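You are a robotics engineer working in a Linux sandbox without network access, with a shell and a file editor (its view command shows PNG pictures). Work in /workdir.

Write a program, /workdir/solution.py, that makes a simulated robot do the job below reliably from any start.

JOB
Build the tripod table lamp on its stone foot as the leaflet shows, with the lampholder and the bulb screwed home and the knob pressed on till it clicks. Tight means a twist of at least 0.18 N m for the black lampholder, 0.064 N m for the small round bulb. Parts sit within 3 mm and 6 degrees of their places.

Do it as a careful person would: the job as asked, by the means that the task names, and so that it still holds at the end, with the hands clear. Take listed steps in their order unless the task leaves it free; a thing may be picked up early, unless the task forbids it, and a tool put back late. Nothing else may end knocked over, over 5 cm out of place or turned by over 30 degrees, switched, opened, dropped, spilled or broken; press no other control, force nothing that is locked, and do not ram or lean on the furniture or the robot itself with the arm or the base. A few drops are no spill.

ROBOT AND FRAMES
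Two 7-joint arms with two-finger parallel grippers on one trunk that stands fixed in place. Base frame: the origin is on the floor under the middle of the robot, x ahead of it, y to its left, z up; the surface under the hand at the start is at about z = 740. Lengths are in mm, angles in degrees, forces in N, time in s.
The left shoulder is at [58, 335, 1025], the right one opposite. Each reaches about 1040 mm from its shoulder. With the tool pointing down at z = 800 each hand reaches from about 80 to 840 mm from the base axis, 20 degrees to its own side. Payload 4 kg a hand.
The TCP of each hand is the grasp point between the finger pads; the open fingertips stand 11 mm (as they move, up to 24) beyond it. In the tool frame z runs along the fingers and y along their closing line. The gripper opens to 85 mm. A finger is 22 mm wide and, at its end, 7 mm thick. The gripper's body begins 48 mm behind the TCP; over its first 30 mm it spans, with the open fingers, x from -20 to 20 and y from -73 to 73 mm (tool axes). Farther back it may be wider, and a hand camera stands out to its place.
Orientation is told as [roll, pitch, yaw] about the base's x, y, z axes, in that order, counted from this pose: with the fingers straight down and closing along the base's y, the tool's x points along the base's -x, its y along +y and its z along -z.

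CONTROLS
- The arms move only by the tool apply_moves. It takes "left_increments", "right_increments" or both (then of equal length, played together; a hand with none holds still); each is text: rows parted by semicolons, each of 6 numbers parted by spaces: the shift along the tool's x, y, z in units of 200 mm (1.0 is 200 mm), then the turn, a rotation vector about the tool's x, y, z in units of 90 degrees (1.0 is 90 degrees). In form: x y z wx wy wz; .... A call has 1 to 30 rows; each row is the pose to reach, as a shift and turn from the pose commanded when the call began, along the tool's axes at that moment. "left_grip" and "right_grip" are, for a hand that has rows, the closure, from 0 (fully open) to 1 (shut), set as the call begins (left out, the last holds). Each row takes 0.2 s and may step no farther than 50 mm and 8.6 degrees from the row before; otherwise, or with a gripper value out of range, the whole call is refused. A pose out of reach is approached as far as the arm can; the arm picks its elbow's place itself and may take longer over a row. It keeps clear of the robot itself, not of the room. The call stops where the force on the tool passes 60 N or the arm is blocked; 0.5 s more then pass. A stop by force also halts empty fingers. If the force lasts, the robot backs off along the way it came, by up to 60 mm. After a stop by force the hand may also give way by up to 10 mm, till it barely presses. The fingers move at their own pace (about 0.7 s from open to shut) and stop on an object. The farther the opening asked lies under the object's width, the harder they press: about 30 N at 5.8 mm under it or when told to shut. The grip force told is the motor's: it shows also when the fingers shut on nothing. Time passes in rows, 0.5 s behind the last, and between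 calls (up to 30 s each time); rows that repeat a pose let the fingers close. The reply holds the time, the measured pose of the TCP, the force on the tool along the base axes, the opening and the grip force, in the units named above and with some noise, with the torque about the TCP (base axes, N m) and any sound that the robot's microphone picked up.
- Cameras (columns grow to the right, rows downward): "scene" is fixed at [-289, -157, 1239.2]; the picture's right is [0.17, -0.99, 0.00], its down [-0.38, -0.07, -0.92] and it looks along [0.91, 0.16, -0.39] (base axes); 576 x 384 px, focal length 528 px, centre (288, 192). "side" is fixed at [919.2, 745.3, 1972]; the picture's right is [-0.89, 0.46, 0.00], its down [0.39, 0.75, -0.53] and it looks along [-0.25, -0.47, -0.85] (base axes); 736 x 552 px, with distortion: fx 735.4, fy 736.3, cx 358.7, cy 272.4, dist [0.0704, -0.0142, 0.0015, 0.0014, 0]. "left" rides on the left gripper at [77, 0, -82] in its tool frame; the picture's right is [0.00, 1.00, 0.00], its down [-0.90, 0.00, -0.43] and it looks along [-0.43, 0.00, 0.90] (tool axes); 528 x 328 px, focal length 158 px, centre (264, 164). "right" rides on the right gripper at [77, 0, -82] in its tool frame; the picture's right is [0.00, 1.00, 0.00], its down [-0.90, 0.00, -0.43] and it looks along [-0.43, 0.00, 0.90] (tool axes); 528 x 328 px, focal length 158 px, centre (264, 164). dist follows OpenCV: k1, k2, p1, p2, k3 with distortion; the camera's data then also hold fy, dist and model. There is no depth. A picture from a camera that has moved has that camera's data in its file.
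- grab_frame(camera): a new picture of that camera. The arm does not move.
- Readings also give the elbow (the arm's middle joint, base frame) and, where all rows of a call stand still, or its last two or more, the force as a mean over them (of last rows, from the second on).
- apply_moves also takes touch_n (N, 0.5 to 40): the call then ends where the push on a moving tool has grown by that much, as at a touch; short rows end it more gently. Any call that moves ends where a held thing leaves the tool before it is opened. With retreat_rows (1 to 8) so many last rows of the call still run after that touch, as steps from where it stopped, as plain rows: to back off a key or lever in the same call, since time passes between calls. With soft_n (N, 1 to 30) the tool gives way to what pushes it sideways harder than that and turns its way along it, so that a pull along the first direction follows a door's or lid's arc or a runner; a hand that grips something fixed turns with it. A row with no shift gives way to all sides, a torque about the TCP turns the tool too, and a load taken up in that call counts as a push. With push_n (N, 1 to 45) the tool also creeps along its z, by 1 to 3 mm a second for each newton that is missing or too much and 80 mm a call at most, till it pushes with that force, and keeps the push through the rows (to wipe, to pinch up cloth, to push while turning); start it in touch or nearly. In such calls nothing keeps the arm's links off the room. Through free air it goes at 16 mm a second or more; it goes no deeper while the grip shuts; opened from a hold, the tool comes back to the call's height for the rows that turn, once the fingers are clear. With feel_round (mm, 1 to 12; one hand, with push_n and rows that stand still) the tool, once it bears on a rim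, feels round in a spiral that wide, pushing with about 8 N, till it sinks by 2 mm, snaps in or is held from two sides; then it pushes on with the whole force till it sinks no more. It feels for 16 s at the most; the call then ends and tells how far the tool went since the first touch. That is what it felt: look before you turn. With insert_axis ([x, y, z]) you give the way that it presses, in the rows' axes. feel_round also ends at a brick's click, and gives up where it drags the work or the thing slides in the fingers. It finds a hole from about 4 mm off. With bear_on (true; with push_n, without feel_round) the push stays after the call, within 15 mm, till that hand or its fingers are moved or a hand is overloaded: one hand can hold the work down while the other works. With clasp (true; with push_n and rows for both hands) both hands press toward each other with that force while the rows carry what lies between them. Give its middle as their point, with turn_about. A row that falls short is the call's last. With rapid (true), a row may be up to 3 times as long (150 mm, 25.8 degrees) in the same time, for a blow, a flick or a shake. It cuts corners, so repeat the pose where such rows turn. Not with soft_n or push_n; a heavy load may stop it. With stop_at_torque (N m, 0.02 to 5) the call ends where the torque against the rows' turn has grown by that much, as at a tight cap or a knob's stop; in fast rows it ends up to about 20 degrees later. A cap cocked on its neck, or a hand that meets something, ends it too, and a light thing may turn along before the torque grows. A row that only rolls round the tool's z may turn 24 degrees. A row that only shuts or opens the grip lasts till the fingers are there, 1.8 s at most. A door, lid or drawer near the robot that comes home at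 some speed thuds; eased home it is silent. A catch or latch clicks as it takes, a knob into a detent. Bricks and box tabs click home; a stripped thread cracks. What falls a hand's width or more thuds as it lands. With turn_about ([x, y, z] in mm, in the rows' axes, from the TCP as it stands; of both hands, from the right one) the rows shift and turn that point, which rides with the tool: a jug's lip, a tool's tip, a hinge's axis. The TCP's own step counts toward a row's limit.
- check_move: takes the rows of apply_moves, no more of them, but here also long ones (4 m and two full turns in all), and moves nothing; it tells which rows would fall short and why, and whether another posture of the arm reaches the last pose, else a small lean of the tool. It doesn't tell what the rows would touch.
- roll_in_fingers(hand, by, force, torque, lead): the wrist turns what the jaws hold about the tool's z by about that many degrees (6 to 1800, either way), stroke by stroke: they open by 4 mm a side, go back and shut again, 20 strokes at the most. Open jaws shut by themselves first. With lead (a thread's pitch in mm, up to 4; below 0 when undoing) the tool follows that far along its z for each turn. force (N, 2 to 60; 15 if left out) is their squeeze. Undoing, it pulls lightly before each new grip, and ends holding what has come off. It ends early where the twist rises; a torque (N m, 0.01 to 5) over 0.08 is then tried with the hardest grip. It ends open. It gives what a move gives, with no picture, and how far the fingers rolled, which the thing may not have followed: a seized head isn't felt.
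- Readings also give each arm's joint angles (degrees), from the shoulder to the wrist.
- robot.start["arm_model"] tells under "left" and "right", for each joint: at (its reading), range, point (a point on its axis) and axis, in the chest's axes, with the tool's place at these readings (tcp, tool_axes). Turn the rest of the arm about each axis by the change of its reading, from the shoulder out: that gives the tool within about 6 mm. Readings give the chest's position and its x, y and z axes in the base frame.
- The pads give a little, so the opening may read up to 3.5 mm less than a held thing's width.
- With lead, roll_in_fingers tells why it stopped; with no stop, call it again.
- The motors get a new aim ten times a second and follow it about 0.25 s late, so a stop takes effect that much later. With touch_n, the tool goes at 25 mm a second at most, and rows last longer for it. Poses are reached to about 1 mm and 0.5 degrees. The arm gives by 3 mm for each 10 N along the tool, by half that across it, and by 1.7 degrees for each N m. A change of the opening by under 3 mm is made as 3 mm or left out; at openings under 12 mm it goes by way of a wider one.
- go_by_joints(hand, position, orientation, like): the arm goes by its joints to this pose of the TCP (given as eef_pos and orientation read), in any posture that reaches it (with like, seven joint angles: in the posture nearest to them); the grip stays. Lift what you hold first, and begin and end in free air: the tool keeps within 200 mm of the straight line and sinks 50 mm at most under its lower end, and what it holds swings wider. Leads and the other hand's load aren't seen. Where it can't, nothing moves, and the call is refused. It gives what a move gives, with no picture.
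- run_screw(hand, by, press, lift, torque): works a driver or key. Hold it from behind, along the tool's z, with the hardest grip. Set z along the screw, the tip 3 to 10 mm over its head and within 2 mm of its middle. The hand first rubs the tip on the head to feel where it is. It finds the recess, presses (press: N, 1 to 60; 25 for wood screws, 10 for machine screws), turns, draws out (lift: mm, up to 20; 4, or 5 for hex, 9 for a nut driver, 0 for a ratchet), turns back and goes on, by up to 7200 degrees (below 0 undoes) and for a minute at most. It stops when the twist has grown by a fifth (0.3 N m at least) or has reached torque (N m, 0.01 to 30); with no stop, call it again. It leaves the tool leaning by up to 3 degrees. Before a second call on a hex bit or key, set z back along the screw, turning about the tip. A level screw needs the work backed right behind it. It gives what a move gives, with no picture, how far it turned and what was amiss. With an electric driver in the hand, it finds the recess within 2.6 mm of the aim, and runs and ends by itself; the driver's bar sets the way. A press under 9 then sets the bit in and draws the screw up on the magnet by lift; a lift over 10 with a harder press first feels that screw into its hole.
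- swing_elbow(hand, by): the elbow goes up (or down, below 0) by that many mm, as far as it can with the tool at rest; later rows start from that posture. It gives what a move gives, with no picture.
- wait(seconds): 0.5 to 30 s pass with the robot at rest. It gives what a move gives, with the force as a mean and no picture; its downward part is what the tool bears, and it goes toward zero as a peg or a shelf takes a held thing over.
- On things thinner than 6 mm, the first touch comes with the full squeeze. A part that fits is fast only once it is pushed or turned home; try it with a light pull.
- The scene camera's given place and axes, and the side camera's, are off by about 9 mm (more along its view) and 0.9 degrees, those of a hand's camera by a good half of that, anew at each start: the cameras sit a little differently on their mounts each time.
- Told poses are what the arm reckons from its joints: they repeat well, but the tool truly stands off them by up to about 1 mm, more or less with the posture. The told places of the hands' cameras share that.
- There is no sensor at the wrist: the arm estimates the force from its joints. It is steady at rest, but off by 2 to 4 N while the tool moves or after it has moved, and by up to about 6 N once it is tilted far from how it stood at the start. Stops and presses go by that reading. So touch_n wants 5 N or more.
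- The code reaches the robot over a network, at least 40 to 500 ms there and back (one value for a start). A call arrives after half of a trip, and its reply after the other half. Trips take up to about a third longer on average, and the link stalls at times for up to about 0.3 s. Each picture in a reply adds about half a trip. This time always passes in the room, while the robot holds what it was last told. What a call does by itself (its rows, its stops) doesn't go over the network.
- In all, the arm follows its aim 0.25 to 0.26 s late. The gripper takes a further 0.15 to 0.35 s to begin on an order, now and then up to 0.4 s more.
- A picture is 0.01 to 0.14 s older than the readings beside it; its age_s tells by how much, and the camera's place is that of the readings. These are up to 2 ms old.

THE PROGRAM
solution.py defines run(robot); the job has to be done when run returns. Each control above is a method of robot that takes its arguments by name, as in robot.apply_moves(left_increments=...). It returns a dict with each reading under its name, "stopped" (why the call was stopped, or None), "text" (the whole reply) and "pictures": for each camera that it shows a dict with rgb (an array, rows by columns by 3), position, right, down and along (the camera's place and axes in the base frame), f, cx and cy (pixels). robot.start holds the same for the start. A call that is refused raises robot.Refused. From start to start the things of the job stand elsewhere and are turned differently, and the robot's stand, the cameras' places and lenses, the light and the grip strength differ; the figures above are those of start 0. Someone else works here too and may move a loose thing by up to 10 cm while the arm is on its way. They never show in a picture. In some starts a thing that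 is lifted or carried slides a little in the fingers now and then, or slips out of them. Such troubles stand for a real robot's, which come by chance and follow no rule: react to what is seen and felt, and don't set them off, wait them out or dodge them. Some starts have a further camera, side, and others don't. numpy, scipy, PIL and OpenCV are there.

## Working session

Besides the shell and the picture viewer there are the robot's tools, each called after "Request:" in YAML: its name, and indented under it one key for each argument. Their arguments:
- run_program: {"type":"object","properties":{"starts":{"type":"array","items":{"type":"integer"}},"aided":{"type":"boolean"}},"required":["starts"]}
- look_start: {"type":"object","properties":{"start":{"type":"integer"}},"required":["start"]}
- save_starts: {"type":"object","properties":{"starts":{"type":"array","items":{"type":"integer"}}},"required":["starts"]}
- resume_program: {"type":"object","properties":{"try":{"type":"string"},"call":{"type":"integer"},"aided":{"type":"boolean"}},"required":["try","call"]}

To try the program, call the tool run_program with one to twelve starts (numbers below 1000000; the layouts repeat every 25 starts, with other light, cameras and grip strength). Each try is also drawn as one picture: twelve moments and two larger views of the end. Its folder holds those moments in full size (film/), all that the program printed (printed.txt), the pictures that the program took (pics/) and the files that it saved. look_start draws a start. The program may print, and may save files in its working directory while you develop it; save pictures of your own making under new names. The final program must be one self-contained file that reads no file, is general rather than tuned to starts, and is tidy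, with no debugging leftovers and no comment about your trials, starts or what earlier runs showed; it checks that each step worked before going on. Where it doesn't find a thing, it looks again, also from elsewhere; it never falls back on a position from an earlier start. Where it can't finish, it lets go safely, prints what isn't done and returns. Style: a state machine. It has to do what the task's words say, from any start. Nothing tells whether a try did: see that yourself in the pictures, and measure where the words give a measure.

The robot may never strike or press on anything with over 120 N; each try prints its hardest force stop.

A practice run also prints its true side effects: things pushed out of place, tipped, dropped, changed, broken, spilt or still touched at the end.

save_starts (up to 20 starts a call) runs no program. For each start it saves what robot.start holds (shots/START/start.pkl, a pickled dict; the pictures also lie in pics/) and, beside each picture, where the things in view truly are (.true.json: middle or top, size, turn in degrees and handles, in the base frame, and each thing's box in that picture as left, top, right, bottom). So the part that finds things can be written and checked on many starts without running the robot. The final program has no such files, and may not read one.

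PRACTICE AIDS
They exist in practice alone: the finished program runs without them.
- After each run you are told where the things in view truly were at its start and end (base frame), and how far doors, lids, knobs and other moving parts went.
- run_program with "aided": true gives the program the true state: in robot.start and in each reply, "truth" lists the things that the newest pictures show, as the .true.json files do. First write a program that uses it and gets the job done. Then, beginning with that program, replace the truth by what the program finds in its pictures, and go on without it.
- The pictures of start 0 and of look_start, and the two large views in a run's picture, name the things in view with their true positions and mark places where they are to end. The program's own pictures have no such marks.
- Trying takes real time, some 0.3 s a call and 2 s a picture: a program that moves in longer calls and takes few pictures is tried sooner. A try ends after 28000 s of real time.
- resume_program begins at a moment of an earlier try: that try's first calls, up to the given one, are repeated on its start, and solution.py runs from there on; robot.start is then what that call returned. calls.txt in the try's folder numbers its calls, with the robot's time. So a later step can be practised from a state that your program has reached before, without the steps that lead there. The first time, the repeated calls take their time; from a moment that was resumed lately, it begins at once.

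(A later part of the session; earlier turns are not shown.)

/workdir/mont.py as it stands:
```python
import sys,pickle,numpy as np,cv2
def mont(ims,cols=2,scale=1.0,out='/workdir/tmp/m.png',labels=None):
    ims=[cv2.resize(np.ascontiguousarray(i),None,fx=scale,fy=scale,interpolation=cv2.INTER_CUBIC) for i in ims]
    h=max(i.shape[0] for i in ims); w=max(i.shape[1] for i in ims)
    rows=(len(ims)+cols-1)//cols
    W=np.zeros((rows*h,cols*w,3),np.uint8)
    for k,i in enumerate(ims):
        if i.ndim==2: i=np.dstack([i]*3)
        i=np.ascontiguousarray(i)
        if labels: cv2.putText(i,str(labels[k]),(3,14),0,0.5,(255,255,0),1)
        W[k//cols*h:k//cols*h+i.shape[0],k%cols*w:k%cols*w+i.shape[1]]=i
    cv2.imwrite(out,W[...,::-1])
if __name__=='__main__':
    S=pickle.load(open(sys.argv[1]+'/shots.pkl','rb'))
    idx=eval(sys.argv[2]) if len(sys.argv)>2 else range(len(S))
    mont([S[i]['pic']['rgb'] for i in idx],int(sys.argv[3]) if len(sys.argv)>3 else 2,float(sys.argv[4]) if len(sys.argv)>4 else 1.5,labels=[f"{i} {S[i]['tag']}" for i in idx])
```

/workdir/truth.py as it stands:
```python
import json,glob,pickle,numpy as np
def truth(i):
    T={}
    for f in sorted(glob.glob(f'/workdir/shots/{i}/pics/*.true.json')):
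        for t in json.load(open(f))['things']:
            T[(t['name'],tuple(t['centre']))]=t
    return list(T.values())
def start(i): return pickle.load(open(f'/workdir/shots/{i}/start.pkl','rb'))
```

```bash
cd /workdir; cat src/d_arm.py src/e_scene.py
```

```text
# ---------------------------------------------------------------- arms

WRIST_BACK = 310.0
UPPER_ARM, FOREARM = 420.8, 314.4
WRIST_REACH = (255.0, 730.0)
FULL_OPENING = 85.0


def rows_text(rows):
    return ";".join(" ".join("%.5f" % v for v in row) for row in rows)


class Arm:
    """One arm: keeps its commanded pose and turns tool poses into rows."""

    def __init__(self, robot, side):
        self.robot, self.side, self.reply = robot, side, robot.start
        model = robot.start["arm_model"][side]
        chest = Frame(robot.start["chest position"], np.array(robot.start["chest axes"]).T)
        self.shoulder = chest.out(model["point"][1])
        self.outward = np.sign(self.shoulder[1])
        self.roll_sign = -np.sign(np.dot(model["axis"][6], model["tool_axes"][2]))
        self.aim = self.measured()
        self.clicked = False

    def read(self, key):
        return self.reply[self.side + "_" + key]

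    @property
    def tool(self):
        R = Rotation.from_euler("xyz", self.read("orientation"), degrees=True).as_matrix()
        return Frame(self.read("eef_pos"), R @ np.diag([-1.0, 1.0, -1.0]))

    @property
    def opening(self):
        return float(self.read("opening"))

    @property
    def force(self):
        return np.array(self.read("wrist_force"), float)

    def measured(self):
        tool = self.tool
        rough = self.bearing_to(tool) + self.roll_sign * self.read("joint angles")[6]
        azimuth = rough + wrap(bearing(tool.R[:, 1]) + 90 - rough)
        return Pose(tool.p, azimuth, np.degrees(np.arctan2(tool.R[2, 0], -tool.R[2, 2])))

    def wrist(self, pose):
        return pose.p - pose.R[:, 2] * WRIST_BACK - self.shoulder

    def bearing_to(self, pose):
        return bearing(self.wrist(pose))

    def twist(self, pose):
        """How far the hand is rolled from the middle of its range at this pose."""
        return wrap(pose.azimuth - self.bearing_to(pose))

    def unwound(self, pose):
        """The same pose, its azimuth counted the way round that the wrist can roll."""
        return Pose(pose.p, self.bearing_to(pose) + self.twist(pose), pose.tilt)

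    def ease(self, pose):
        """How far inside its reach and its joints' ranges the arm is at this pose, in about mm."""
        wrist = self.wrist(pose)
        span = norm(wrist)
        corner = np.arccos(np.clip((span ** 2 + FOREARM ** 2 - UPPER_ARM ** 2) / (2 * span * FOREARM), -1, 1))
        slope = np.arcsin(wrist[2] / span) - corner
        forearm = heading(bearing(wrist)) * np.cos(slope) + UP * np.sin(slope)
        x, y, z = pose.R.T
        hinge = np.cross(z, forearm)
        bend = np.degrees(np.arccos(np.clip(forearm @ z, -1, 1)))
        bend_down = np.degrees(np.arctan2(hinge @ heading(bearing(wrist) - 90), forearm @ z))
        roll = np.degrees(np.arctan2(hinge @ x, hinge @ y))
        return min(WRIST_REACH[1] - span, span - WRIST_REACH[0], 3 * (114 - bend), 3 * (bend_down - 5),
                   2 * (158 - max(abs(roll), abs(self.twist(pose)))), norm(wrist[:2]) - 130, 3 * (115 - abs(bearing(wrist))),
                   wrist[1] * self.outward + 620)

    def polar(self, pose):
        """A pose told by its wrist's bearing and distance, the TCP's height, the twist and the tilt."""
        return np.array([self.bearing_to(pose), norm(self.wrist(pose)[:2]), pose.p[2], pose.azimuth - self.bearing_to(pose), pose.tilt])

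    def from_polar(self, polar):
        """The pose told that way, drawn in as far as needed to be in reach."""
        way, distance, z, twist, tilt = polar
        back = tool_axes(way + twist, tilt)[:, 2] * WRIST_BACK
        rise = z - back[2] - self.shoulder[2]
        limits = np.sqrt(np.maximum((np.array(WRIST_REACH) + (3, -3)) ** 2 - rise ** 2, 0))
        return Pose(self.shoulder + heading(way) * np.clip(distance, *limits) + back, way + twist, tilt).at_height(z)

    def within_reach(self, pose, least=8.0):
        """The nearest pose at the same height that is easy to reach, or None."""
        way, distance, z, twist, tilt = self.polar(self.unwound(pose))
        for change in sorted(range(-400, 400, 10), key=abs):
            for turned in (twist, 0.7 * twist):
                nearer = self.from_polar((way, distance + change, z, turned, tilt))
                if self.ease(nearer) >= least:
                    return nearer
        return None

    def poses_along(self, waypoints, step, turn_step):
        poses, last = [], self.aim
        for pose in waypoints:
            swing = np.hypot(pose.azimuth - last.azimuth, pose.tilt - last.tilt)
            count = int(max(1, np.ceil(norm(pose.p - last.p) / step), np.ceil(swing / turn_step)))
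            poses += [last.toward(pose, (i + 1) / count) for i in range(count)]
            last = pose
        return poses

    def rows_to(self, poses):
        rows, last = [], np.zeros(3)
        for pose in poses:
            short = turn_of(self.aim.R.T @ pose.R)
            last = min((short, short - 360 * unit(short)), key=lambda way: norm(way - last))
            rows.append(np.r_[self.aim.into(pose.p) / 200, last / 90])
        return rows_text(rows)

    def play(self, poses, opening=None, **options):
        """One call of apply_moves; returns why it stopped, or None."""
        options[self.side + "_increments"] = self.rows_to(poses)
        if opening is not None:
            options[self.side + "_grip"] = float(np.clip(1 - opening / FULL_OPENING, 0, 1))
        self.reply = self.robot.apply_moves(**options)
        stopped = self.reply["stopped"]
        if not stopped:
            self.aim = poses[-1]
        elif "row's line" in stopped:
            line = poses[-1].p - self.aim.p
            self.aim = self.aim.toward(poses[-1], (self.tool.p - self.aim.p) @ line / max(line @ line, 1e-6))
        else:
            self.aim = self.measured()
        self.clicked |= any(sound in self.reply["text"] for sound in ("snap", "click"))
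        if stopped and "left the tool" in stopped:
            raise Dropped("it slipped out of the %s hand" % self.side)
        return stopped

    def follow(self, waypoints, step=45.0, turn_step=8.2, opening=None, **options):
        """Goes through the waypoints; returns why it stopped, or None."""
        poses = self.poses_along(waypoints, step, turn_step)
        for i in range(0, len(poses), 30):
            stopped = self.play(poses[i:i + 30], opening, **options)
            if stopped:
                return stopped
            if not options and norm(self.aim.p - self.tool.p) > 8:
                return "fell short"
        return None

    def set_opening(self, opening):
        self.play([self.aim], opening)

    def rest(self, seconds=0.5):
        self.reply = self.robot.wait(seconds=seconds)

    def reset_aim(self):
        """In free air: makes the pose that is measured the one that is commanded."""
        pose = self.measured()
        angles = Rotation.from_matrix(pose.R @ np.diag([-1.0, 1.0, -1.0])).as_euler("xyz", degrees=True)
        try:
            self.reply = self.robot.go_by_joints(hand=self.side, position=pose.p.tolist(), orientation=angles.tolist(),
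                                                 like=list(self.read("joint angles")))
        except self.robot.Refused:
            log("reset refused")  #dbg
        self.aim = pose


# ---------------------------------------------------------------- the scene

CELL = 4.0
MAP_CORNER, MAP_SIZE = np.array([-400.0, -1200.0]), np.array([480, 600])
TRAVEL_MARGIN = 12.0
TRAVEL_FLOOR = TABLE_Z + ROD_TOP + 30


class Scene:
    """The things on the table. A rider stands in a tray or on the foot, and goes where that goes."""

    def __init__(self):
        self.things, self.riders = {}, {}
        self.unseen_top = TABLE_Z + SHAPES["leaflet"].height

    def __getitem__(self, name):
        return self.things[name]

    def copy(self):
        scene = copy.copy(self)
        scene.things, scene.riders = {name: thing.at(thing.frame) for name, thing in self.things.items()}, dict(self.riders)
        return scene

    def place(self, name, frame):
        """The thing stands by itself at this frame."""
        self.riders.pop(name, None)
        self.things.setdefault(name, Thing(name, frame)).frame = frame
        for rider, (base, slot) in self.riders.items():
            if base == name:
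                self.things[rider].frame = frame * slot

    def seat(self, name, base, slot):
        self.place(name, self.things[base].frame * slot)
        self.riders[name] = (base, slot)

    def base_of(self, name):
        return self.riders[name][0] if name in self.riders else name

    def slots(self, base):
        return {name: slot for name, (other, slot) in self.riders.items() if other == base}

    def group(self, name):
        """The thing together with what it stands in and what stands in that, as one."""
        base = self.things[self.base_of(name)]
        return joined(base.name, base.frame, self.slots(base.name))

    def groups(self, without=()):
        return [self.group(name) for name in self.things if name not in self.riders and name not in without]

    def standing(self, without=()):
        return [thing for name, thing in self.things.items() if name not in without]

    def cloud(self, without=()):
        return np.vstack([np.zeros((0, 3))] + [thing.cloud for thing in self.standing(without)])


def joined(base, frame, slots):
    pieces = [(SHAPES[name.split()[0]], slot, 0.5) for name, slot in slots.items()]
    pieces.insert(len(pieces) if base in TRAYS else 0, (SHAPES[base.split()[0]], Frame(), 1.0))
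    shape = Shape(SHAPES[base.split()[0]].radius, max(piece.height + slot.p[2] for piece, slot, _ in pieces))
    for piece in pieces:
        shape.include(*piece)
    return Thing(base, frame, shape, slots)


class Heights:
    """The tops of all things as a map, grown by a margin."""

    def __init__(self, cloud, floor=TABLE_Z, margin=TRAVEL_MARGIN):
        tops = np.full(MAP_SIZE, floor, np.float32)
        np.maximum.at(tops, self.cells(cloud), cloud[:, 2])
        size = 2 * int(np.ceil(margin / CELL)) + 1
        self.tops = cv2.dilate(tops, cv2.getStructuringElement(cv2.MORPH_ELLIPSE, (size, size))) + margin

    def free(self, places):
        """Which of these places on the table have nothing on them."""
        return self.tops[self.cells(places)] <= self.tops.min() + 2

    @staticmethod
    def cells(points):
        return tuple(((points[:, :2] - MAP_CORNER) / CELL).astype(int).clip(0, MAP_SIZE - 1).T)

    def lift(self, pose, skin):
        """How much higher the hand and its load must be to pass over everything."""
        points = pose.out(skin)
        return float((self.tops[self.cells(points)] - points[:, 2]).max())

    def above(self, pose, skin):
        return pose.shifted(UP * max(0.0, self.lift(pose, skin)))


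def clearance(pose, opening, cloud, cap=15.0):
    """The gap between the hand and the nearest of these points."""
    local = pose.into(cloud)
    local = local[(np.abs(local[:, 0] - 24) < 84 + cap) & (np.abs(local[:, 1]) < 75 + cap) & (local[:, 2] < 25 + cap)]
    gap = cap
    for solid in hand_solids(opening):
        low, high = solid.corners.min(axis=0) - cap, solid.corners.max(axis=0) + cap
        near = local[np.all((local > low) & (local < high), axis=1)]
        if len(near):
            gap = min(gap, float(solid.distance(near).min()))
    return gap


def routes(arm, start, goal, skin):
    """Ways from one pose to another, as (rise, crossing, descent, whether it is a roomy one); the roomier ones first."""
    a, b = arm.polar(start), arm.polar(goal)
    extent = max(norm(goal.p - start.p), 3 * abs(b[3] - a[3]), 5 * abs(b[4] - a[4]), 10 * abs(b[0] - a[0]))
    if extent < 130:
        yield [], [start.toward(goal, share) for share in np.linspace(0, 1, int(extent / 12) + 2)[1:]], [], True
    level = max(a[2], b[2])
    floor = max(level, TRAVEL_FLOOR - min(((pose.out(skin) - pose.p)[:, 2].min() for pose in (start, goal))))
    high, low = list(floor + np.arange(0, 200, 30)), list(np.arange(floor - 30, level - 1, -30))
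    plain, bowed = ((0, 0), (0, 1)), ((-70, 0), (70, 0), (-150, 0))
    for heights, shapes in ((high, plain), (high, bowed), (low, plain + bowed)):
        for z, (bow, upright) in itertools.product(heights, shapes):
            shares = np.linspace(0, 1, int((extent + 3 * abs(bow)) / 12) + 2)
            way = a + (b - a) * shares[:, None]
            way[:, 1] += bow * np.sin(np.pi * shares)
            way[:, 2] = z
            way[:, 4] *= 1 - upright * np.sin(np.pi * shares)
            crossing = [arm.from_polar(polar) for polar in way]
            rise = [arm.from_polar(np.r_[a[:2], h, a[3:]]) for h in np.arange(z, a[2] + 3, -14)[::-1]]
            descent = [arm.from_polar(np.r_[b[:2], h, b[3:]]) for h in np.arange(z - 14, b[2] + 3, -14)]
            yield rise, crossing[1:], descent + [goal], heights is high and not bow


def find_route(arm, start, goal, skin, heights):
    """The first way that is in reach and clear of everything, or None."""
    least = min(0.0, arm.ease(start), arm.ease(goal)) - 1
    for route in routes(arm, start, goal, skin):
        if all(arm.ease(pose) >= least and heights.lift(pose, skin) < 2 for stretch in route[:3] for pose in stretch):
            return route
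    return None
```

```bash
cd /workdir; cat src/f_hands.py
```

```text
# ---------------------------------------------------------------- parts and grips

TILTS = {25: 0, 15: 2, 35: 3, 0: 6, 45: 8, 55: 14, -15: 16}
ROUND = np.arange(0, 360, 15)
HOLDER_SEAT = 160.4
HOLDER_TOP = HOLDER_SEAT + 34


class Part:
    """How a part is held and where it goes.

    It is `width` wide in the fingers, whose lowest corner is `low` above its underside and which bear
    `bearing_at` above that. The levels are those of its underside above the table: it passes over the
    lamp at `top`, meets its mate at `mouth`, comes to `rest`, and after screwing or pressing is at `seat`.
    """

    def __init__(self, width, low, bearing_at, top, mouth, rest, seat=None, spins=ROUND, tilts=TILTS, slack=16.0):
        self.width, self.low, self.bearing_at = width, low, bearing_at
        self.top, self.mouth, self.rest, self.seat = top, mouth, rest, seat or rest
        self.spins, self.tilts, self.wide = spins, tilts, min(FULL_OPENING, width + slack)

    def grips(self):
        """The ways to hold it, as (cost, the tool in the part's frame)."""
        for tilt, cost in self.tilts.items():
            side, t = (1 if tilt >= 0 else -1), np.radians(abs(tilt))
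            ahead = (PAD_HALF - 0.1 * abs(tilt) - self.bearing_at * np.sin(t)) / np.cos(t)
            R = tool_axes(0, tilt)
            grip = Frame(np.array([-side * ahead, 0, self.low]) - R @ (-side * PAD_HALF, 0, finger_tip(self.width)), R)
            for half_turn in (0, 180)[:1 if self.spins is ROUND else 2]:
                yield cost, standing(0, 0, 0, half_turn) * grip

    def paths(self, scene):
        """The ways onto the foot, as frames of the part on the foot: from its seat up to where it comes in."""
        return [[standing(0, 0, z) for z in (self.seat, self.top + 14)]]


class Knob(Part):
    def paths(self, scene):
        return [[standing(SHAFT_OUT, 0, z) for z in (self.seat, self.top + 25)]]


class Leg(Part):
    def grips(self):
        for lean, cost in ((15, 0), (7, 1), (25, 1), (0, 3), (35, 5), (-10, 8), (-20, 12)):
            for x, z, extra in ((-26, 84, 0), (-31, 93, 2), (-35, 103, 5)):
                for azimuth, tilt, blind in ((0, -lean, 0), (180, lean, 3)):
                    R = tool_axes(azimuth, tilt)
                    yield cost + extra + blind, Frame(np.array([x, 0, z]) - R[:, 2] * (finger_tip(self.width) - 11), R)

    def paths(self, scene):
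        taken = [slot.yaw for name, slot in scene.slots("foot").items() if name in RACK_SLOTS]
        return [[standing(0, 0, 0, angle) * standing(SOCKET_OUT + x, 0, z) for x, z in ((0, self.seat), (0, self.top + 10), (16, self.top + 22))]
                for angle in SOCKET_ANGLES if all(abs(wrap(angle - other)) > 30 for other in taken)]


LEG = Leg(10, 0, 0, FOOT_TOP, FOOT_TOP, FOOT_TOP - SOCKET_DEPTH, spins=(0,), slack=10)
FOOT = Part(8, 135, 12, 0, 0, 0, slack=22)
PARTS = {
    "knob": Knob(22, 4, 7, SHAFT_TOP, SHAFT_TOP, 24.5, 23, tilts={15: 0, 25: 2, 35: 6}),
    "leg 1": LEG,
    "leg 2": LEG,
    "leg 3": LEG,
    "collar": Part(41, 2.5, 8, ROD_TOP, ROD_TOP - 12, 109.6),
    "bead": Part(26, 2.5, 6, ROD_TOP, ROD_TOP, 125.6),
    "sleeve": Part(15, 3, 8, ROD_TOP, ROD_TOP, 141.5),
    "cup": Part(62, 2, 6, ROD_TOP, ROD_TOP, 157.5),
    "holder": Part(26, 17, 9, ROD_TOP, ROD_TOP, 166.2, HOLDER_SEAT, tilts={0: 0}),
    "cover": Part(33, 15, 10, HOLDER_TOP, HOLDER_TOP, HOLDER_SEAT),
    "bulb": Part(39, 36, 11, HOLDER_TOP, HOLDER_TOP, 186.3, 177, tilts={0: 0}),
    "tube": Part(56, 66, 14, 244, ROD_TOP, HOLDER_SEAT, slack=22),
    "shade": Part(62, 83, 10, 253, 173, 162, spins=(0, 120, 240), slack=18),
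}
THREADS = {"holder": (1.25, 0.34), "bulb": (2.8, 0.125)}  # lead in mm, tightening torque in N m


def levelled(frame, pivot=(0, 0, 0)):
    """The nearest pose with a level closing line that leaves this point of the tool where it is."""
    pose = Pose(frame.p, bearing(frame.R[:, 1]) + 90, np.degrees(np.arctan2(frame.R[2, 0], -frame.R[2, 2])))
    return pose.shifted(frame.out(pivot) - pose.out(pivot))


def merit(arm, frames, opening, cloud, beat=-1e3):
    """How good a row of tool poses is for this arm, or None if it won't do or can't beat a given merit."""
    poses = [levelled(frame) for frame in frames]
    ease = min(arm.ease(pose) for pose in poses)
    worth = -14 * np.exp(-max(ease, 0) / 18) - abs(arm.twist(poses[0])) / 60
    if ease < 0 or worth < beat:
        return None
    room = clearance(poses[0], opening, cloud)
    for a, b in zip(poses, poses[1:]):
        steps = int(norm(b.p - a.p) / 14) + 1
        for i in range(steps):
            if room < 0.5:
                return None
            room = min(room, clearance(a.shifted((b.p - a.p) * (i + 1) / steps), opening, cloud))
    return None if room < 0.5 else worth - 20 * np.exp(-room / 3)


def best_path(arm, paths, grip, opening, cloud):
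    """Of these paths of a part, the best for the arm that holds it with this grip: (merit, path), or None."""
    best = None
    for path in sorted(paths, key=lambda path: abs(arm.twist(levelled(path[0] * grip)))):
        worth = merit(arm, [frame * grip for frame in path], opening, cloud, best[0] if best else -1e3)
        if worth is not None and (not best or worth > best[0]):
            best = (worth, path)
    return best


class Plan:
    """Who takes a part and how: the grip, the part's turn where it is taken, and its path on the foot."""

    def __init__(self, worth, hand, grip, spin, path):
        self.worth, self.hand, self.grip, self.spin, self.path = worth, hand, grip, spin, path


def plan_put(scene, name, hand, grip):
    part, foot = PARTS[name], scene["foot"].frame
    paths = [[foot * spun(frame, spin) for frame in path] for path in part.paths(scene) for spin in part.spins]
    best = best_path(hand, paths, grip, part.wide, scene.cloud([name]))
    return best and (best[0], [foot.inverse() * frame for frame in best[1]])


def plan_part(scene, name, hands):
    """The best way to take a part and put it on the foot, or None."""
    thing, part, cloud = scene[name], PARTS[name], scene.cloud([name])
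    lifts = [[spun(thing.frame, spin).shifted(UP * z) for z in (0, 35)] for spin in part.spins]
    best = None
    for (cost, grip), hand in itertools.product(sorted(part.grips(), key=lambda way: way[0]), hands):
        cost += 0 if hand.mount.fitted else 3
        take = (not best or -cost - 1 > best.worth) and best_path(hand, lifts, grip, part.wide, cloud)
        put = take and (not best or take[0] - cost - 0.5 > best.worth) and plan_put(scene, name, hand, grip)
        if put and (not best or take[0] + put[0] - cost > best.worth):
            best = Plan(take[0] + put[0] - cost, hand, grip, take[1][0].yaw - thing.frame.yaw, put[1])
    return best


def plan_shift(scene, site, hands):
    """The best way to carry the bare foot by its rod to a site, or None."""
    foot, cloud = scene["foot"].frame, scene.cloud(["foot"])
    low = cloud[cloud[:, 2] < TABLE_Z + 130, :2]
    least = min(FOOT_ROOM, np.linalg.norm(low - foot.p[:2], axis=1).min() - 1)
    if min(np.linalg.norm(low - place[:2], axis=1).min() for place in between(foot.p, site.p, 6, 0)) < least:
        return None
    paths = [[spun(frame, spin) for frame in (foot, foot.shifted(UP * 30), site.shifted(UP * 30), site)] for spin in ROUND]
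    ways = [(best_path(hand, paths, grip, FOOT.wide, cloud), cost, hand, grip) for cost, grip in FOOT.grips() for hand in hands]
    plans = [Plan(way[0] - cost, hand, grip, way[1][0].yaw - foot.yaw, way[1]) for way, cost, hand, grip in ways if way]
    return max(plans, key=lambda plan: plan.worth, default=None)


def rehearse(scene, site, hands, beat):
    """The merit of the hardest step with the foot at this site, or None if it does not beat the one given."""
    scene, worst = scene.copy(), 0.0
    scene.place("foot", site)
    for index, name in enumerate(["bulb"] + list(PARTS)):
        plan = plan_part(scene, name, hands)
        if not plan or plan.worth <= beat:
            return None
        worst = min(worst, plan.worth)
        if index:
            scene.seat(name, "foot", plan.path[0])
    return worst


FOOT_ROOM = 82.0
GOOD_ENOUGH = -17.0


def choose_site(scene, hands):
    """Where to build: where the foot stands if all can be reached there, else as near to that as will do."""
    foot = scene["foot"].frame
    middle = bearing(np.mean([hand.shoulder for hand in hands], axis=0) - foot.p)
    shifts = [(0, 0)] + list(itertools.product((15, 30, 45, 60, 75, 90, 105), middle + np.array([0, 25, -25, 50, -50, 80, -80])))
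    sites = [(shift / 9 + abs(spin) / 10 + 3 * bool(shift or spin), spun(foot, spin).shifted(heading(way) * shift))
             for shift, way in shifts for spin in (0, 25, -25, 55)]
    best = (-60.0, None)
    for cost, site in sorted(sites, key=lambda entry: entry[0]):
        if best[0] + cost > GOOD_ENOUGH:
            break
        worst = rehearse(scene, site, hands, best[0] + cost + 0.5)
        if worst is not None and (not cost or plan_shift(scene, site, hands)):
            best = (worst - cost, site)
            log("site", cost, site.p - foot.p, site.yaw - foot.yaw, worst)  #dbg
    return best[1]


class Hand(Arm):
    """An arm with its camera and what it holds."""

    def __init__(self, robot, side):
        super().__init__(robot, side)
        self.mount = Mount()
        self.load, self.hold = None, None

    @property
    def skin(self):
        points = hand_skin(self.opening)
        return np.vstack([points, self.hold.out(self.load.shape.cloud)]) if self.load else points

    @property
    def carried(self):
        """Where the load is, by the arm's readings."""
        return self.tool * self.hold

    def look(self):
        self.rest()
        if self.load:
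            self.load.frame = self.carried
        picture = self.robot.grab_frame(camera=self.side)["pictures"][self.side]
        keep(self, picture)  #dbg
        return View(picture, self.mount, self.tool, self.opening)

    def pose_for(self, frame):
        """The tool pose that puts the load at this frame."""
        return self.near(levelled(frame * self.hold.inverse(), self.hold.p))

    def near(self, pose):
        return Pose(pose.p, self.aim.azimuth + wrap(pose.azimuth - self.aim.azimuth), pose.tilt)

    def parked(self):
        return self.from_polar((50 * self.outward, 340, 1100, 0, 0))

    def move(self, *waypoints, **options):
        stopped = self.follow([self.near(pose) for pose in waypoints], **options)
        if stopped:
            raise Trouble("the %s hand was stopped: %s" % (self.side, stopped))

    def lower(self, pose, force=7.0, step=1.5):
        """Goes toward a pose till it touches something; tells whether it did."""
        return bool(self.follow([self.near(pose)], step=step, touch_n=force))

    def rise(self, by, step=10.0):
        """Goes straight up, as far as the arm reaches."""
        top = next((up for up in np.arange(by, 0, -3.0) if self.ease(self.aim.shifted(UP * up)) > -3), 0.0)
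        self.move(self.aim.shifted(UP * top), step=step)
```

```bash
cd /workdir; cat tmp/g_bench_old.py; cat hooks.py; cat build.py; cat lg.sh
```

```text
# ---------------------------------------------------------------- moving and measuring

def thinned(start, poses, step, turn_step):
    """Leaves out the poses that rows of this length can skip."""
    kept, last = [], start
    for pose, following in zip(poses, poses[1:]):
        if norm(following.p - last.p) > step or np.hypot(following.azimuth - last.azimuth, following.tilt - last.tilt) > turn_step:
            kept.append(pose)
            last = pose
    return kept + poses[-1:]


class Bench:
    """The two hands and the scene they work in."""

    def __init__(self, robot):
        self.robot = robot
        self.hands = [Hand(robot, "left"), Hand(robot, "right")]
        self.scene = Scene()
        self.busy = list(self.hands)

    def obstacles(self, hand):
        return self.scene.cloud([hand.load.name] if hand.load else [])

    def move(self, hand, *waypoints, **options):
        stopped = hand.follow([hand.near(pose) for pose in waypoints], **options)
        if stopped:
            raise Trouble("the %s hand was stopped: %s" % (hand.side, stopped))

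    def cross(self, hand, goal, step=45.0):
        """Goes over everything to the lowest free place above the goal."""
        heights, skin = Heights(self.obstacles(hand)), hand.skin
        start, end = heights.above(hand.aim, skin), heights.above(hand.unwound(goal), skin)
        start, end = (heights.above(hand.from_polar(hand.polar(pose)), skin) if hand.ease(pose) < 0 else pose for pose in (start, end))
        route = find_route(hand, start, end, skin, heights)
        if route is None:
            raise Trouble("the %s hand has no free way" % hand.side)
        step = step if route[3] else min(step, 20.0)
        for stretch in ([start] * (norm(start.p - hand.aim.p) > 1) + route[0], route[1], route[2]):
            if stretch and hand.follow(thinned(hand.aim, stretch, step, step / 5.5), step, step / 5.5):
                raise Trouble("the %s hand was stopped on its way: %s" % (hand.side, hand.reply["stopped"]))

    def travel(self, hand, goal, step=45.0):
        for other in self.busy:
            if other is not hand:
                self.cross(other, other.parked())
        self.busy = [hand]
        self.cross(hand, goal, step)

    def look_down(self, hand, point, azimuth, tilt, distance):
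        """A picture with the camera straight above this point, or as near to that as is free."""
        pose = Pose(np.asarray(point, float) + UP * distance - tool_axes(azimuth, tilt) @ CAMERA_MOUNT.p, azimuth, tilt)
        self.travel(hand, pose)
        return hand.look()

    def plan(self, name, targets, hands=None):
        """Chooses the hand, the grip, and the part's turn where it is taken and where it is put."""
        thing, part = self.scene[name], part_of(name)
        cloud = self.scene.cloud([name])
        best = None
        for cost, grip in sorted(part.grips(), key=lambda way: way[0]):
            if best and -cost - 1 < best[0]:
                break
            for hand in hands or self.hands:
                def scored(paths):
                    merits = [(merit(hand, [frame * grip for frame in path], part.wide, cloud), path) for path in paths]
                    return max(((m, path) for m, path in merits if m is not None), key=lambda entry: entry[0], default=None)
                take = scored([spun(thing.frame, spin).shifted(UP * z) for z in (0, 35)] for spin in part.spins)
                put = take and scored([spun(frame, spin) for frame in path] for path in targets for spin in part.spins)
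                if put and (not best or take[0] + put[0] - cost > best[0]):
                    best = (take[0] + put[0] - cost, hand, grip, take[1][0].yaw - thing.frame.yaw, put[1])
        if not best:
            raise Trouble("no grip on the %s is in reach and clear" % name)
        return best[1:]
import pickle,time,builtins,os,sys,traceback
np.set_printoptions(precision=2,suppress=True,linewidth=170)
SHOTS=[]; T0=time.time(); TAG=['']
def log(*a):
    builtins.print('[%d|%d]'%(time.time()-T0,len(SHOTS)),*[('%.2f'%x if isinstance(x,float) else x) for x in a],file=open('log.txt','a'))
def keep(hand,picture):
    SHOTS.append(dict(tag=TAG[0],cam=hand.side,pic=picture,last={k:v for k,v in hand.reply.items() if k not in('pictures','text','truth')},mount=hand.mount.offset.copy(),known=hand.mount.known))
def dump():
    pickle.dump(SHOTS,open('shots.pkl','wb'))
def note(hand,what=''):
    r=hand.reply; snd=[l for l in r['text'].splitlines() if 'sound' in l.lower() or 'heard' in l.lower()]
    log(what,hand.side,'p',hand.tool.p,'d',hand.tool.p-hand.aim.p,'F',hand.force,'op',hand.opening,'g',hand.read('gripper_force'),'stop',r['stopped'],snd,'J',np.round(hand.read('joint angles')).astype(int),'ease %.0f tw %.0f'%(hand.ease(hand.aim),hand.twist(hand.aim)))
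def scene_from_truth(truth):
    S=Scene(); legs=[]
    by={}
    for t in truth:
        n=t['name']; k=next((k for k in('foot','rack','board','collar','bead','cup','tube','shade','holder','bulb','knob','cover','neck') if k in n),None)
        if n=='oak lamp leg' or k is None: continue
        k={'neck':'sleeve'}.get(k,k)
        S.add(Thing(k,standing(*t['centre'][:2],t['foot_top_z'][0],t['yaw']-(90 if k in('foot','shade') else 0))))
    for k,f in RACK_SLOTS.items(): S.add(Thing(k,S['rack'].frame*f))
    return S
class Traced:
    def __init__(s,robot): s.robot=robot; s.start=robot.start; s.Refused=robot.Refused; s.n=0
    def __getattr__(s,name):
        f=getattr(s.robot,name)
        def call(**k):
            r=f(**k); s.n+=1
            if name=='grab_frame': txt='#%d'%len(SHOTS)
            else:
                h=k.get('hand') or ('left' if 'left_increments' in k else 'right' if 'right_increments' in k else None)
                a={x:(('%d rows -> '%(y.count(';')+1))+str(np.array([float(q) for q in y.split(';')[-1].split()])*[200,200,200,90,90,90]) if x.endswith('increments') else y) for x,y in k.items()}
                extra=[l for l in r['text'].splitlines() if not l.startswith(('left_','right_','chest','t: ','left joints allow','right joints allow'))]
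                txt='%s'%a
                if h and h+'_eef_pos' in r: txt+='\n      => t%s p%s o%s F%s T%s op%s J%s'%(r['t'],r[h+'_eef_pos'],r[h+'_orientation'],r[h+'_wrist_force'],r[h+'_torque'],r[h+'_opening'],np.round(r[h+'_joint angles']).astype(int))
                if extra: txt+='\n      !! '+' | '.join(extra)
            builtins.print(s.n,name,txt,file=open('trace.txt','a'))
            return r
        return call

def start_no():
    try: return int(os.getcwd().split('start')[-1])
    except Exception: return 0

def checkpoint(B,name,extra=None):
    d=dict(n=B.robot.n,things={k:(t.frame.p,t.frame.R) for k,t in B.scene.things.items()},fitted={k:(f.p,f.R) for k,f in B.scene.fitted.items()},
       hands=[dict(aim=(h.aim.p,h.aim.azimuth,h.aim.tilt),mount=(h.mount.offset,h.mount.known),load=h.load and h.load.name,hold=h.hold and (h.hold.p,h.hold.R)) for h in B.hands],busy=[h.side for h in B.busy],extra=extra)
    pickle.dump(d,open('ck_%s.pkl'%name.replace(' ','_'),'wb')); log('checkpoint',name,'call',B.robot.n); dump()
def restore(B,d):
    for k,(p,R) in d['things'].items(): B.scene.add(Thing(k,Frame(p,R)))
    B.scene.fitted={k:Frame(*f) for k,f in d['fitted'].items()}
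    for h,s in zip(B.hands,d['hands']):
        h.aim=Pose(*s['aim']); h.mount.offset,h.mount.known=s['mount']; h.load=s['load'] and B.scene[s['load']]; h.hold=s['hold'] and Frame(*s['hold'])
    B.busy=[h for h in B.hands if h.side in d['busy']]; B.robot.n=d['n']
    return d['extra']
import glob,sys,re,base64,pickle
final='final' in sys.argv
extra=[a for a in sys.argv[1:] if a.endswith('.py')]
src=''.join(open(f).read() for f in sorted(glob.glob('/workdir/src/*.py')))
if final:
    src=''.join(l for l in src.splitlines(True) if not l.rstrip().endswith('#dbg'))
else:
    src+='\n'+open('/workdir/hooks.py').read()
    ck=[a for a in sys.argv[1:] if a.endswith('.pkl')]
    src+='\nCK=%s\n'%('pickle.loads(%r)'%open(ck[0],'rb').read() if ck else None)
    if ck: print('resume at call',pickle.load(open(ck[0],'rb'))['n'])
    for e in extra: src+='\n'+open(e).read()
compile(src,'s','exec')
open('/workdir/solution.py','w').write(src)
print(len(src.splitlines()),'lines')
#!/bin/bash
sed 's/the force on the tool changed by as much as was asked; the commanded pose now lies on the row.s line, as far along as the tool got/TOUCH/; s/ J \[.*//' $1/log.txt | grep -v "${2:-at grip\|lifted\|checkpoint\|sync\|\] open}" | cut -c1-${3:-260}
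```

```bash
cd /workdir; cat x5.py; cat h5.py; cat mock.py; cat dev.py
```

```text
def rolled(B,h,name,**k):
    h.reply=h.robot.roll_in_fingers(hand=h.side,**k); h.aim=h.measured(h.aim.azimuth); st=h.reply['stopped']
    txt=[l for l in h.reply['text'].splitlines() if not l.startswith(('left_','right_','chest','t: ','left joints','right joints'))]
    log(k,txt,'az %.1f'%h.aim.azimuth,'op',h.opening); return st
def undo(B,h,name,tqs):
    for tq in tqs:
        if not rolled(B,h,name,by=-12,force=30,torque=tq): break
    h.set_opening(part_of(name).wide)
def screw(B,h,name,lead,torque,force):
    rolled(B,h,name,by=1500,force=20,torque=0.1,lead=2.8); look_top(B,h,name)
    undo(B,h,name,(0.05,0.064,0.078,0.09,0.1,0.12,0.14))
    rolled(B,h,name,by=180,force=20,torque=0.079,lead=2.8)
    undo(B,h,name,(0.05,0.064,0.078,0.09,0.1,0.12,0.14))
    for tq in (0.1,0.13,0.16,0.2): rolled(B,h,name,by=90,force=20,torque=tq,lead=2.8)
    h.aim=h.unwound(h.aim)
def job(B,h):
    name='holder'; B.scene['shade'].frame=spun(B.scene['shade'].frame,-90)
    B.move(h,h.aim.shifted(-UP*45),step=10); h.load=None
    undo(B,h,name,(0.13,0.16,0.19,0.22,0.26))
    rolled(B,h,name,by=90,force=30,torque=0.3,lead=1.25)
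    undo(B,h,name,(0.16,0.19,0.22,0.26,0.3,0.35))
    rolled(B,h,name,by=90,force=30,torque=0.3,lead=1.25)
    B.move(h,h.aim.shifted(UP*45),step=10); sync(h)
    for name in ['cover','bulb','tube','shade']:
        if name not in B.scene.fitted: step(B,name); checkpoint(B,name,dict(used=USED))
    for a in (-60,0,60): B.look_down(h,B.scene['foot'].frame.p+(-150,0,100),a+bearing(B.scene['foot'].frame.p-h.shoulder),55,300)
from mock import *
def full_scene(i):
    T=truth(i); S=Scene(); S.unseen_top=740
    for t in T:
        k=next((k for k in('foot','rack','board','collar','cup','tube','shade','leaflet') if k in t['name']),None)
        if k=='leaflet': continue
        if k: S.place(k,standing(*t['centre'][:2],740,t['yaw']-(90 if k in('foot','shade') else 0)))
    if 'rack' not in S.things or 'board' not in S.things: return None
    for tray,slots in TRAYS.items():
        for n,f in slots.items(): S.seat(n,tray,f)
    return S
if __name__=='__main__':
  for i in eval(sys.argv[1]):
    S=full_scene(i)
    if S is None: continue
    R=Fake(i); H=[Hand(R,'left'),Hand(R,'right')]; t0=time.time()
    min(H,key=lambda h:norm(h.shoulder-S['foot'].frame.p)).mount.fitted=True
    site=choose_site(S,H); t1=time.time()
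    if site is None: print(i,'NONE'); continue
    S.place('foot',site); out=[]
    for n in PARTS:
        p=plan_part(S,n,H); p.hand.mount.fitted=True; S.seat(n,'foot',p.path[0]); g=levelled(p.grip); out.append('%s:%s%d%s(%.0f)'%(n[:4],p.hand.side[0],g.tilt,'i' if abs(wrap(g.azimuth))>90 else '',p.worth))
    print(i,'%.0fs'%(t1-t0),' '.join(out))
from dev import *
import copy
exec(open('/workdir/hooks.py').read())
def log(*a): print(*[('%.2f'%x if isinstance(x,float) else x) for x in a])
class Fake:
    def __init__(s,i):
        s.start=start(i); s.r=dict(s.start); s.r['stopped']=None; s.n=0
    def apply_moves(s,**k):
        s.r=dict(s.r)
        for h in('left','right'):
            if h+'_increments' in k:
                rows=np.array([[float(x) for x in r.split()] for r in k[h+'_increments'].split(';')]); s.n+=len(rows)
                f=toolof(s.r,h)*Frame(rows[-1,:3]*200,turn(rows[-1,3:]*90))
                s.r[h+'_eef_pos']=f.p; s.r[h+'_orientation']=Rotation.from_matrix(f.R@np.diag([-1.,1,-1])).as_euler('xyz',degrees=True)
            if h+'_grip' in k: s.r[h+'_opening']=85*(1-k[h+'_grip'])
        return s.r
    def wait(s,**k): return s.r
    def grab_frame(s,camera): return s.start
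    def check_move(s,**k): return {'text':'ok'}
def full_truth(i):
    T=truth(i)
    return T
import dev
dev.log=log; dev.keep=lambda *a:None
import pickle,glob,time,sys,os,json
src=''.join(open(f).read() for f in sorted(glob.glob('/workdir/src/*.py')))
exec(compile(src,'all','exec'))
from mont import mont
from truth import truth,start
np.set_printoptions(precision=2,suppress=True,linewidth=160)
def toolof(r,h): return Frame(r[h+'_eef_pos'],Rotation.from_euler('xyz',r[h+'_orientation'],degrees=True).as_matrix()@np.diag([-1.,1,-1]))
def camtool(p):
    u,_,vt=np.linalg.svd(np.array([p['right'],p['down'],p['along']]).T)
    return Frame(p['position'],u@vt)*CAMERA_MOUNT.inverse()
def load(run,M=None,usecam=False):
    M=M or {'left':Mount(),'right':Mount()}; W=[]
    for s in pickle.load(open(run+'/shots.pkl','rb')):
        h=s['cam']
        if 'last' in s: v=View(s['pic'],M[h],camtool(s['pic']) if usecam else toolof(s['last'],h),s['last'][h+'_opening'])
        else: v=View(s['pic'],M[h],camtool(s['pic']),s['opening'])
        v.rgb=s['pic']['rgb']; v.side=h; W.append(v)
    return W,M
def overlay(v,things,sc=3,box=None,others=(),around=None,half=70):
    im=cv2.resize(np.clip(v.image,0,255).astype(np.uint8),None,fx=sc,fy=sc,interpolation=cv2.INTER_CUBIC)
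    for t in things:
        P,n,s,g,_=v.edges(t,1.5,others)
        for u,a,b in zip((v.project(P)[0]+.5)*sc-.5,s,g):
            cv2.circle(im,(int(round(u[0])),int(round(u[1]))),1,(0,255,0) if abs(a)<1 and b>6 else (255,0,255),-1)
    if around is not None:
        u=np.clip(v.project(np.array(around,float))[0],half,v.size-half).astype(int); box=(u[0]-half,u[1]-half,u[0]+half,u[1]+half)
    if box: im=im[box[1]*sc:box[3]*sc,box[0]*sc:box[2]*sc]
    return im
def cal0():
    offs,things=pickle.load(open('/workdir/tmp/cal0.pkl','rb'))
    W,M=load('/workdir/runs/005_start0')
    for h in M: M[h].offset=offs[h]; M[h].known=True
    return W,M,[Thing(n,Frame(p,R)) for n,p,R in things]
def rect(v,frame,xs,zs,res=0.2):
    x,z=np.meshgrid(np.arange(xs[0],xs[1],res),np.arange(zs[1],zs[0],-res))
    P=frame.out(np.stack([x,0*x,z],-1)); u,d=v.project(P); u=u.astype(np.float32)
    return cv2.remap(v.rgb,u[...,0],u[...,1],cv2.INTER_CUBIC)
def loadk(run):
    W=[]
    for s in pickle.load(open(run+'/shots.pkl','rb')):
        h=s['cam']; m=Mount(); m.offset=s['mount']; m.known=s['known']
        v=View(s['pic'],m,toolof(s['last'],h),s['last'][h+'_opening']); v.rgb=s['pic']['rgb']; v.side=h; v.tag=s['tag']; v.last=s['last']; W.append(v)
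    return W
exec(open('/workdir/hooks.py').read())
def log(*a): print(*[('%.2f'%x if isinstance(x,float) else x) for x in a])
def keep(*a): pass
def residuals(pairs,others,reach=1.5,label=''):
    """pairs: (view, thing). Per edge primitive: offset outward (horizontal) and up, in mm."""
    sh=pairs[0][1].shape
    for k,e in enumerate(sh.edges):
        A=[];b=[];w=[];P=[]
        for v,t in pairs:
            s1=copy.copy(sh); s1.edges=[e]; t1=Thing(t.name,t.frame,s1)
            pts,n,shift,g,_=v.edges(t1,reach,[o for o in others if o.name!=t.name]+[t])
            if not len(pts): continue
            allp,_,out,_,_=s1.outline(t.frame.into(v.camera.p)); loc=t.frame.into(pts)
            o=out[np.linalg.norm(loc[:,None]-allp[None],axis=2).argmin(1)]*[1,1,0]; o=unit(o)@t.frame.R.T
            pull,_=v.pulls(pts,n); A.append(np.c_[(pull*o).sum(1),pull@t.frame.R[:,2]]); b.append(shift); w.append(np.clip((g-4)/12,0,1)); P.append(loc)
        if not A: continue
        A=np.vstack(A);b=np.concatenate(b);w=np.concatenate(w);P=np.vstack(P); x=np.zeros(2)
        for _ in range(8):
            r=w/(1+((b-A@x)/.3)**2); H=A.T@(A*r[:,None])+np.eye(2)*.05; x=np.linalg.solve(H,A.T@(r*b))
        print('%s %2d n=%4d w=%.2f at r=%.1f z=%.1f  d_out=%.2f d_z=%.2f +-%s mad=%.2f'%(label,k,len(b),w.mean(),np.hypot(P[:,0],P[:,1]).mean(),P[:,2].mean(),x[0],x[1],np.sqrt(np.diag(np.linalg.inv(H)))*.3,np.median(abs(b-A@x)[w>.3]) if (w>.3).any() else -1))
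```

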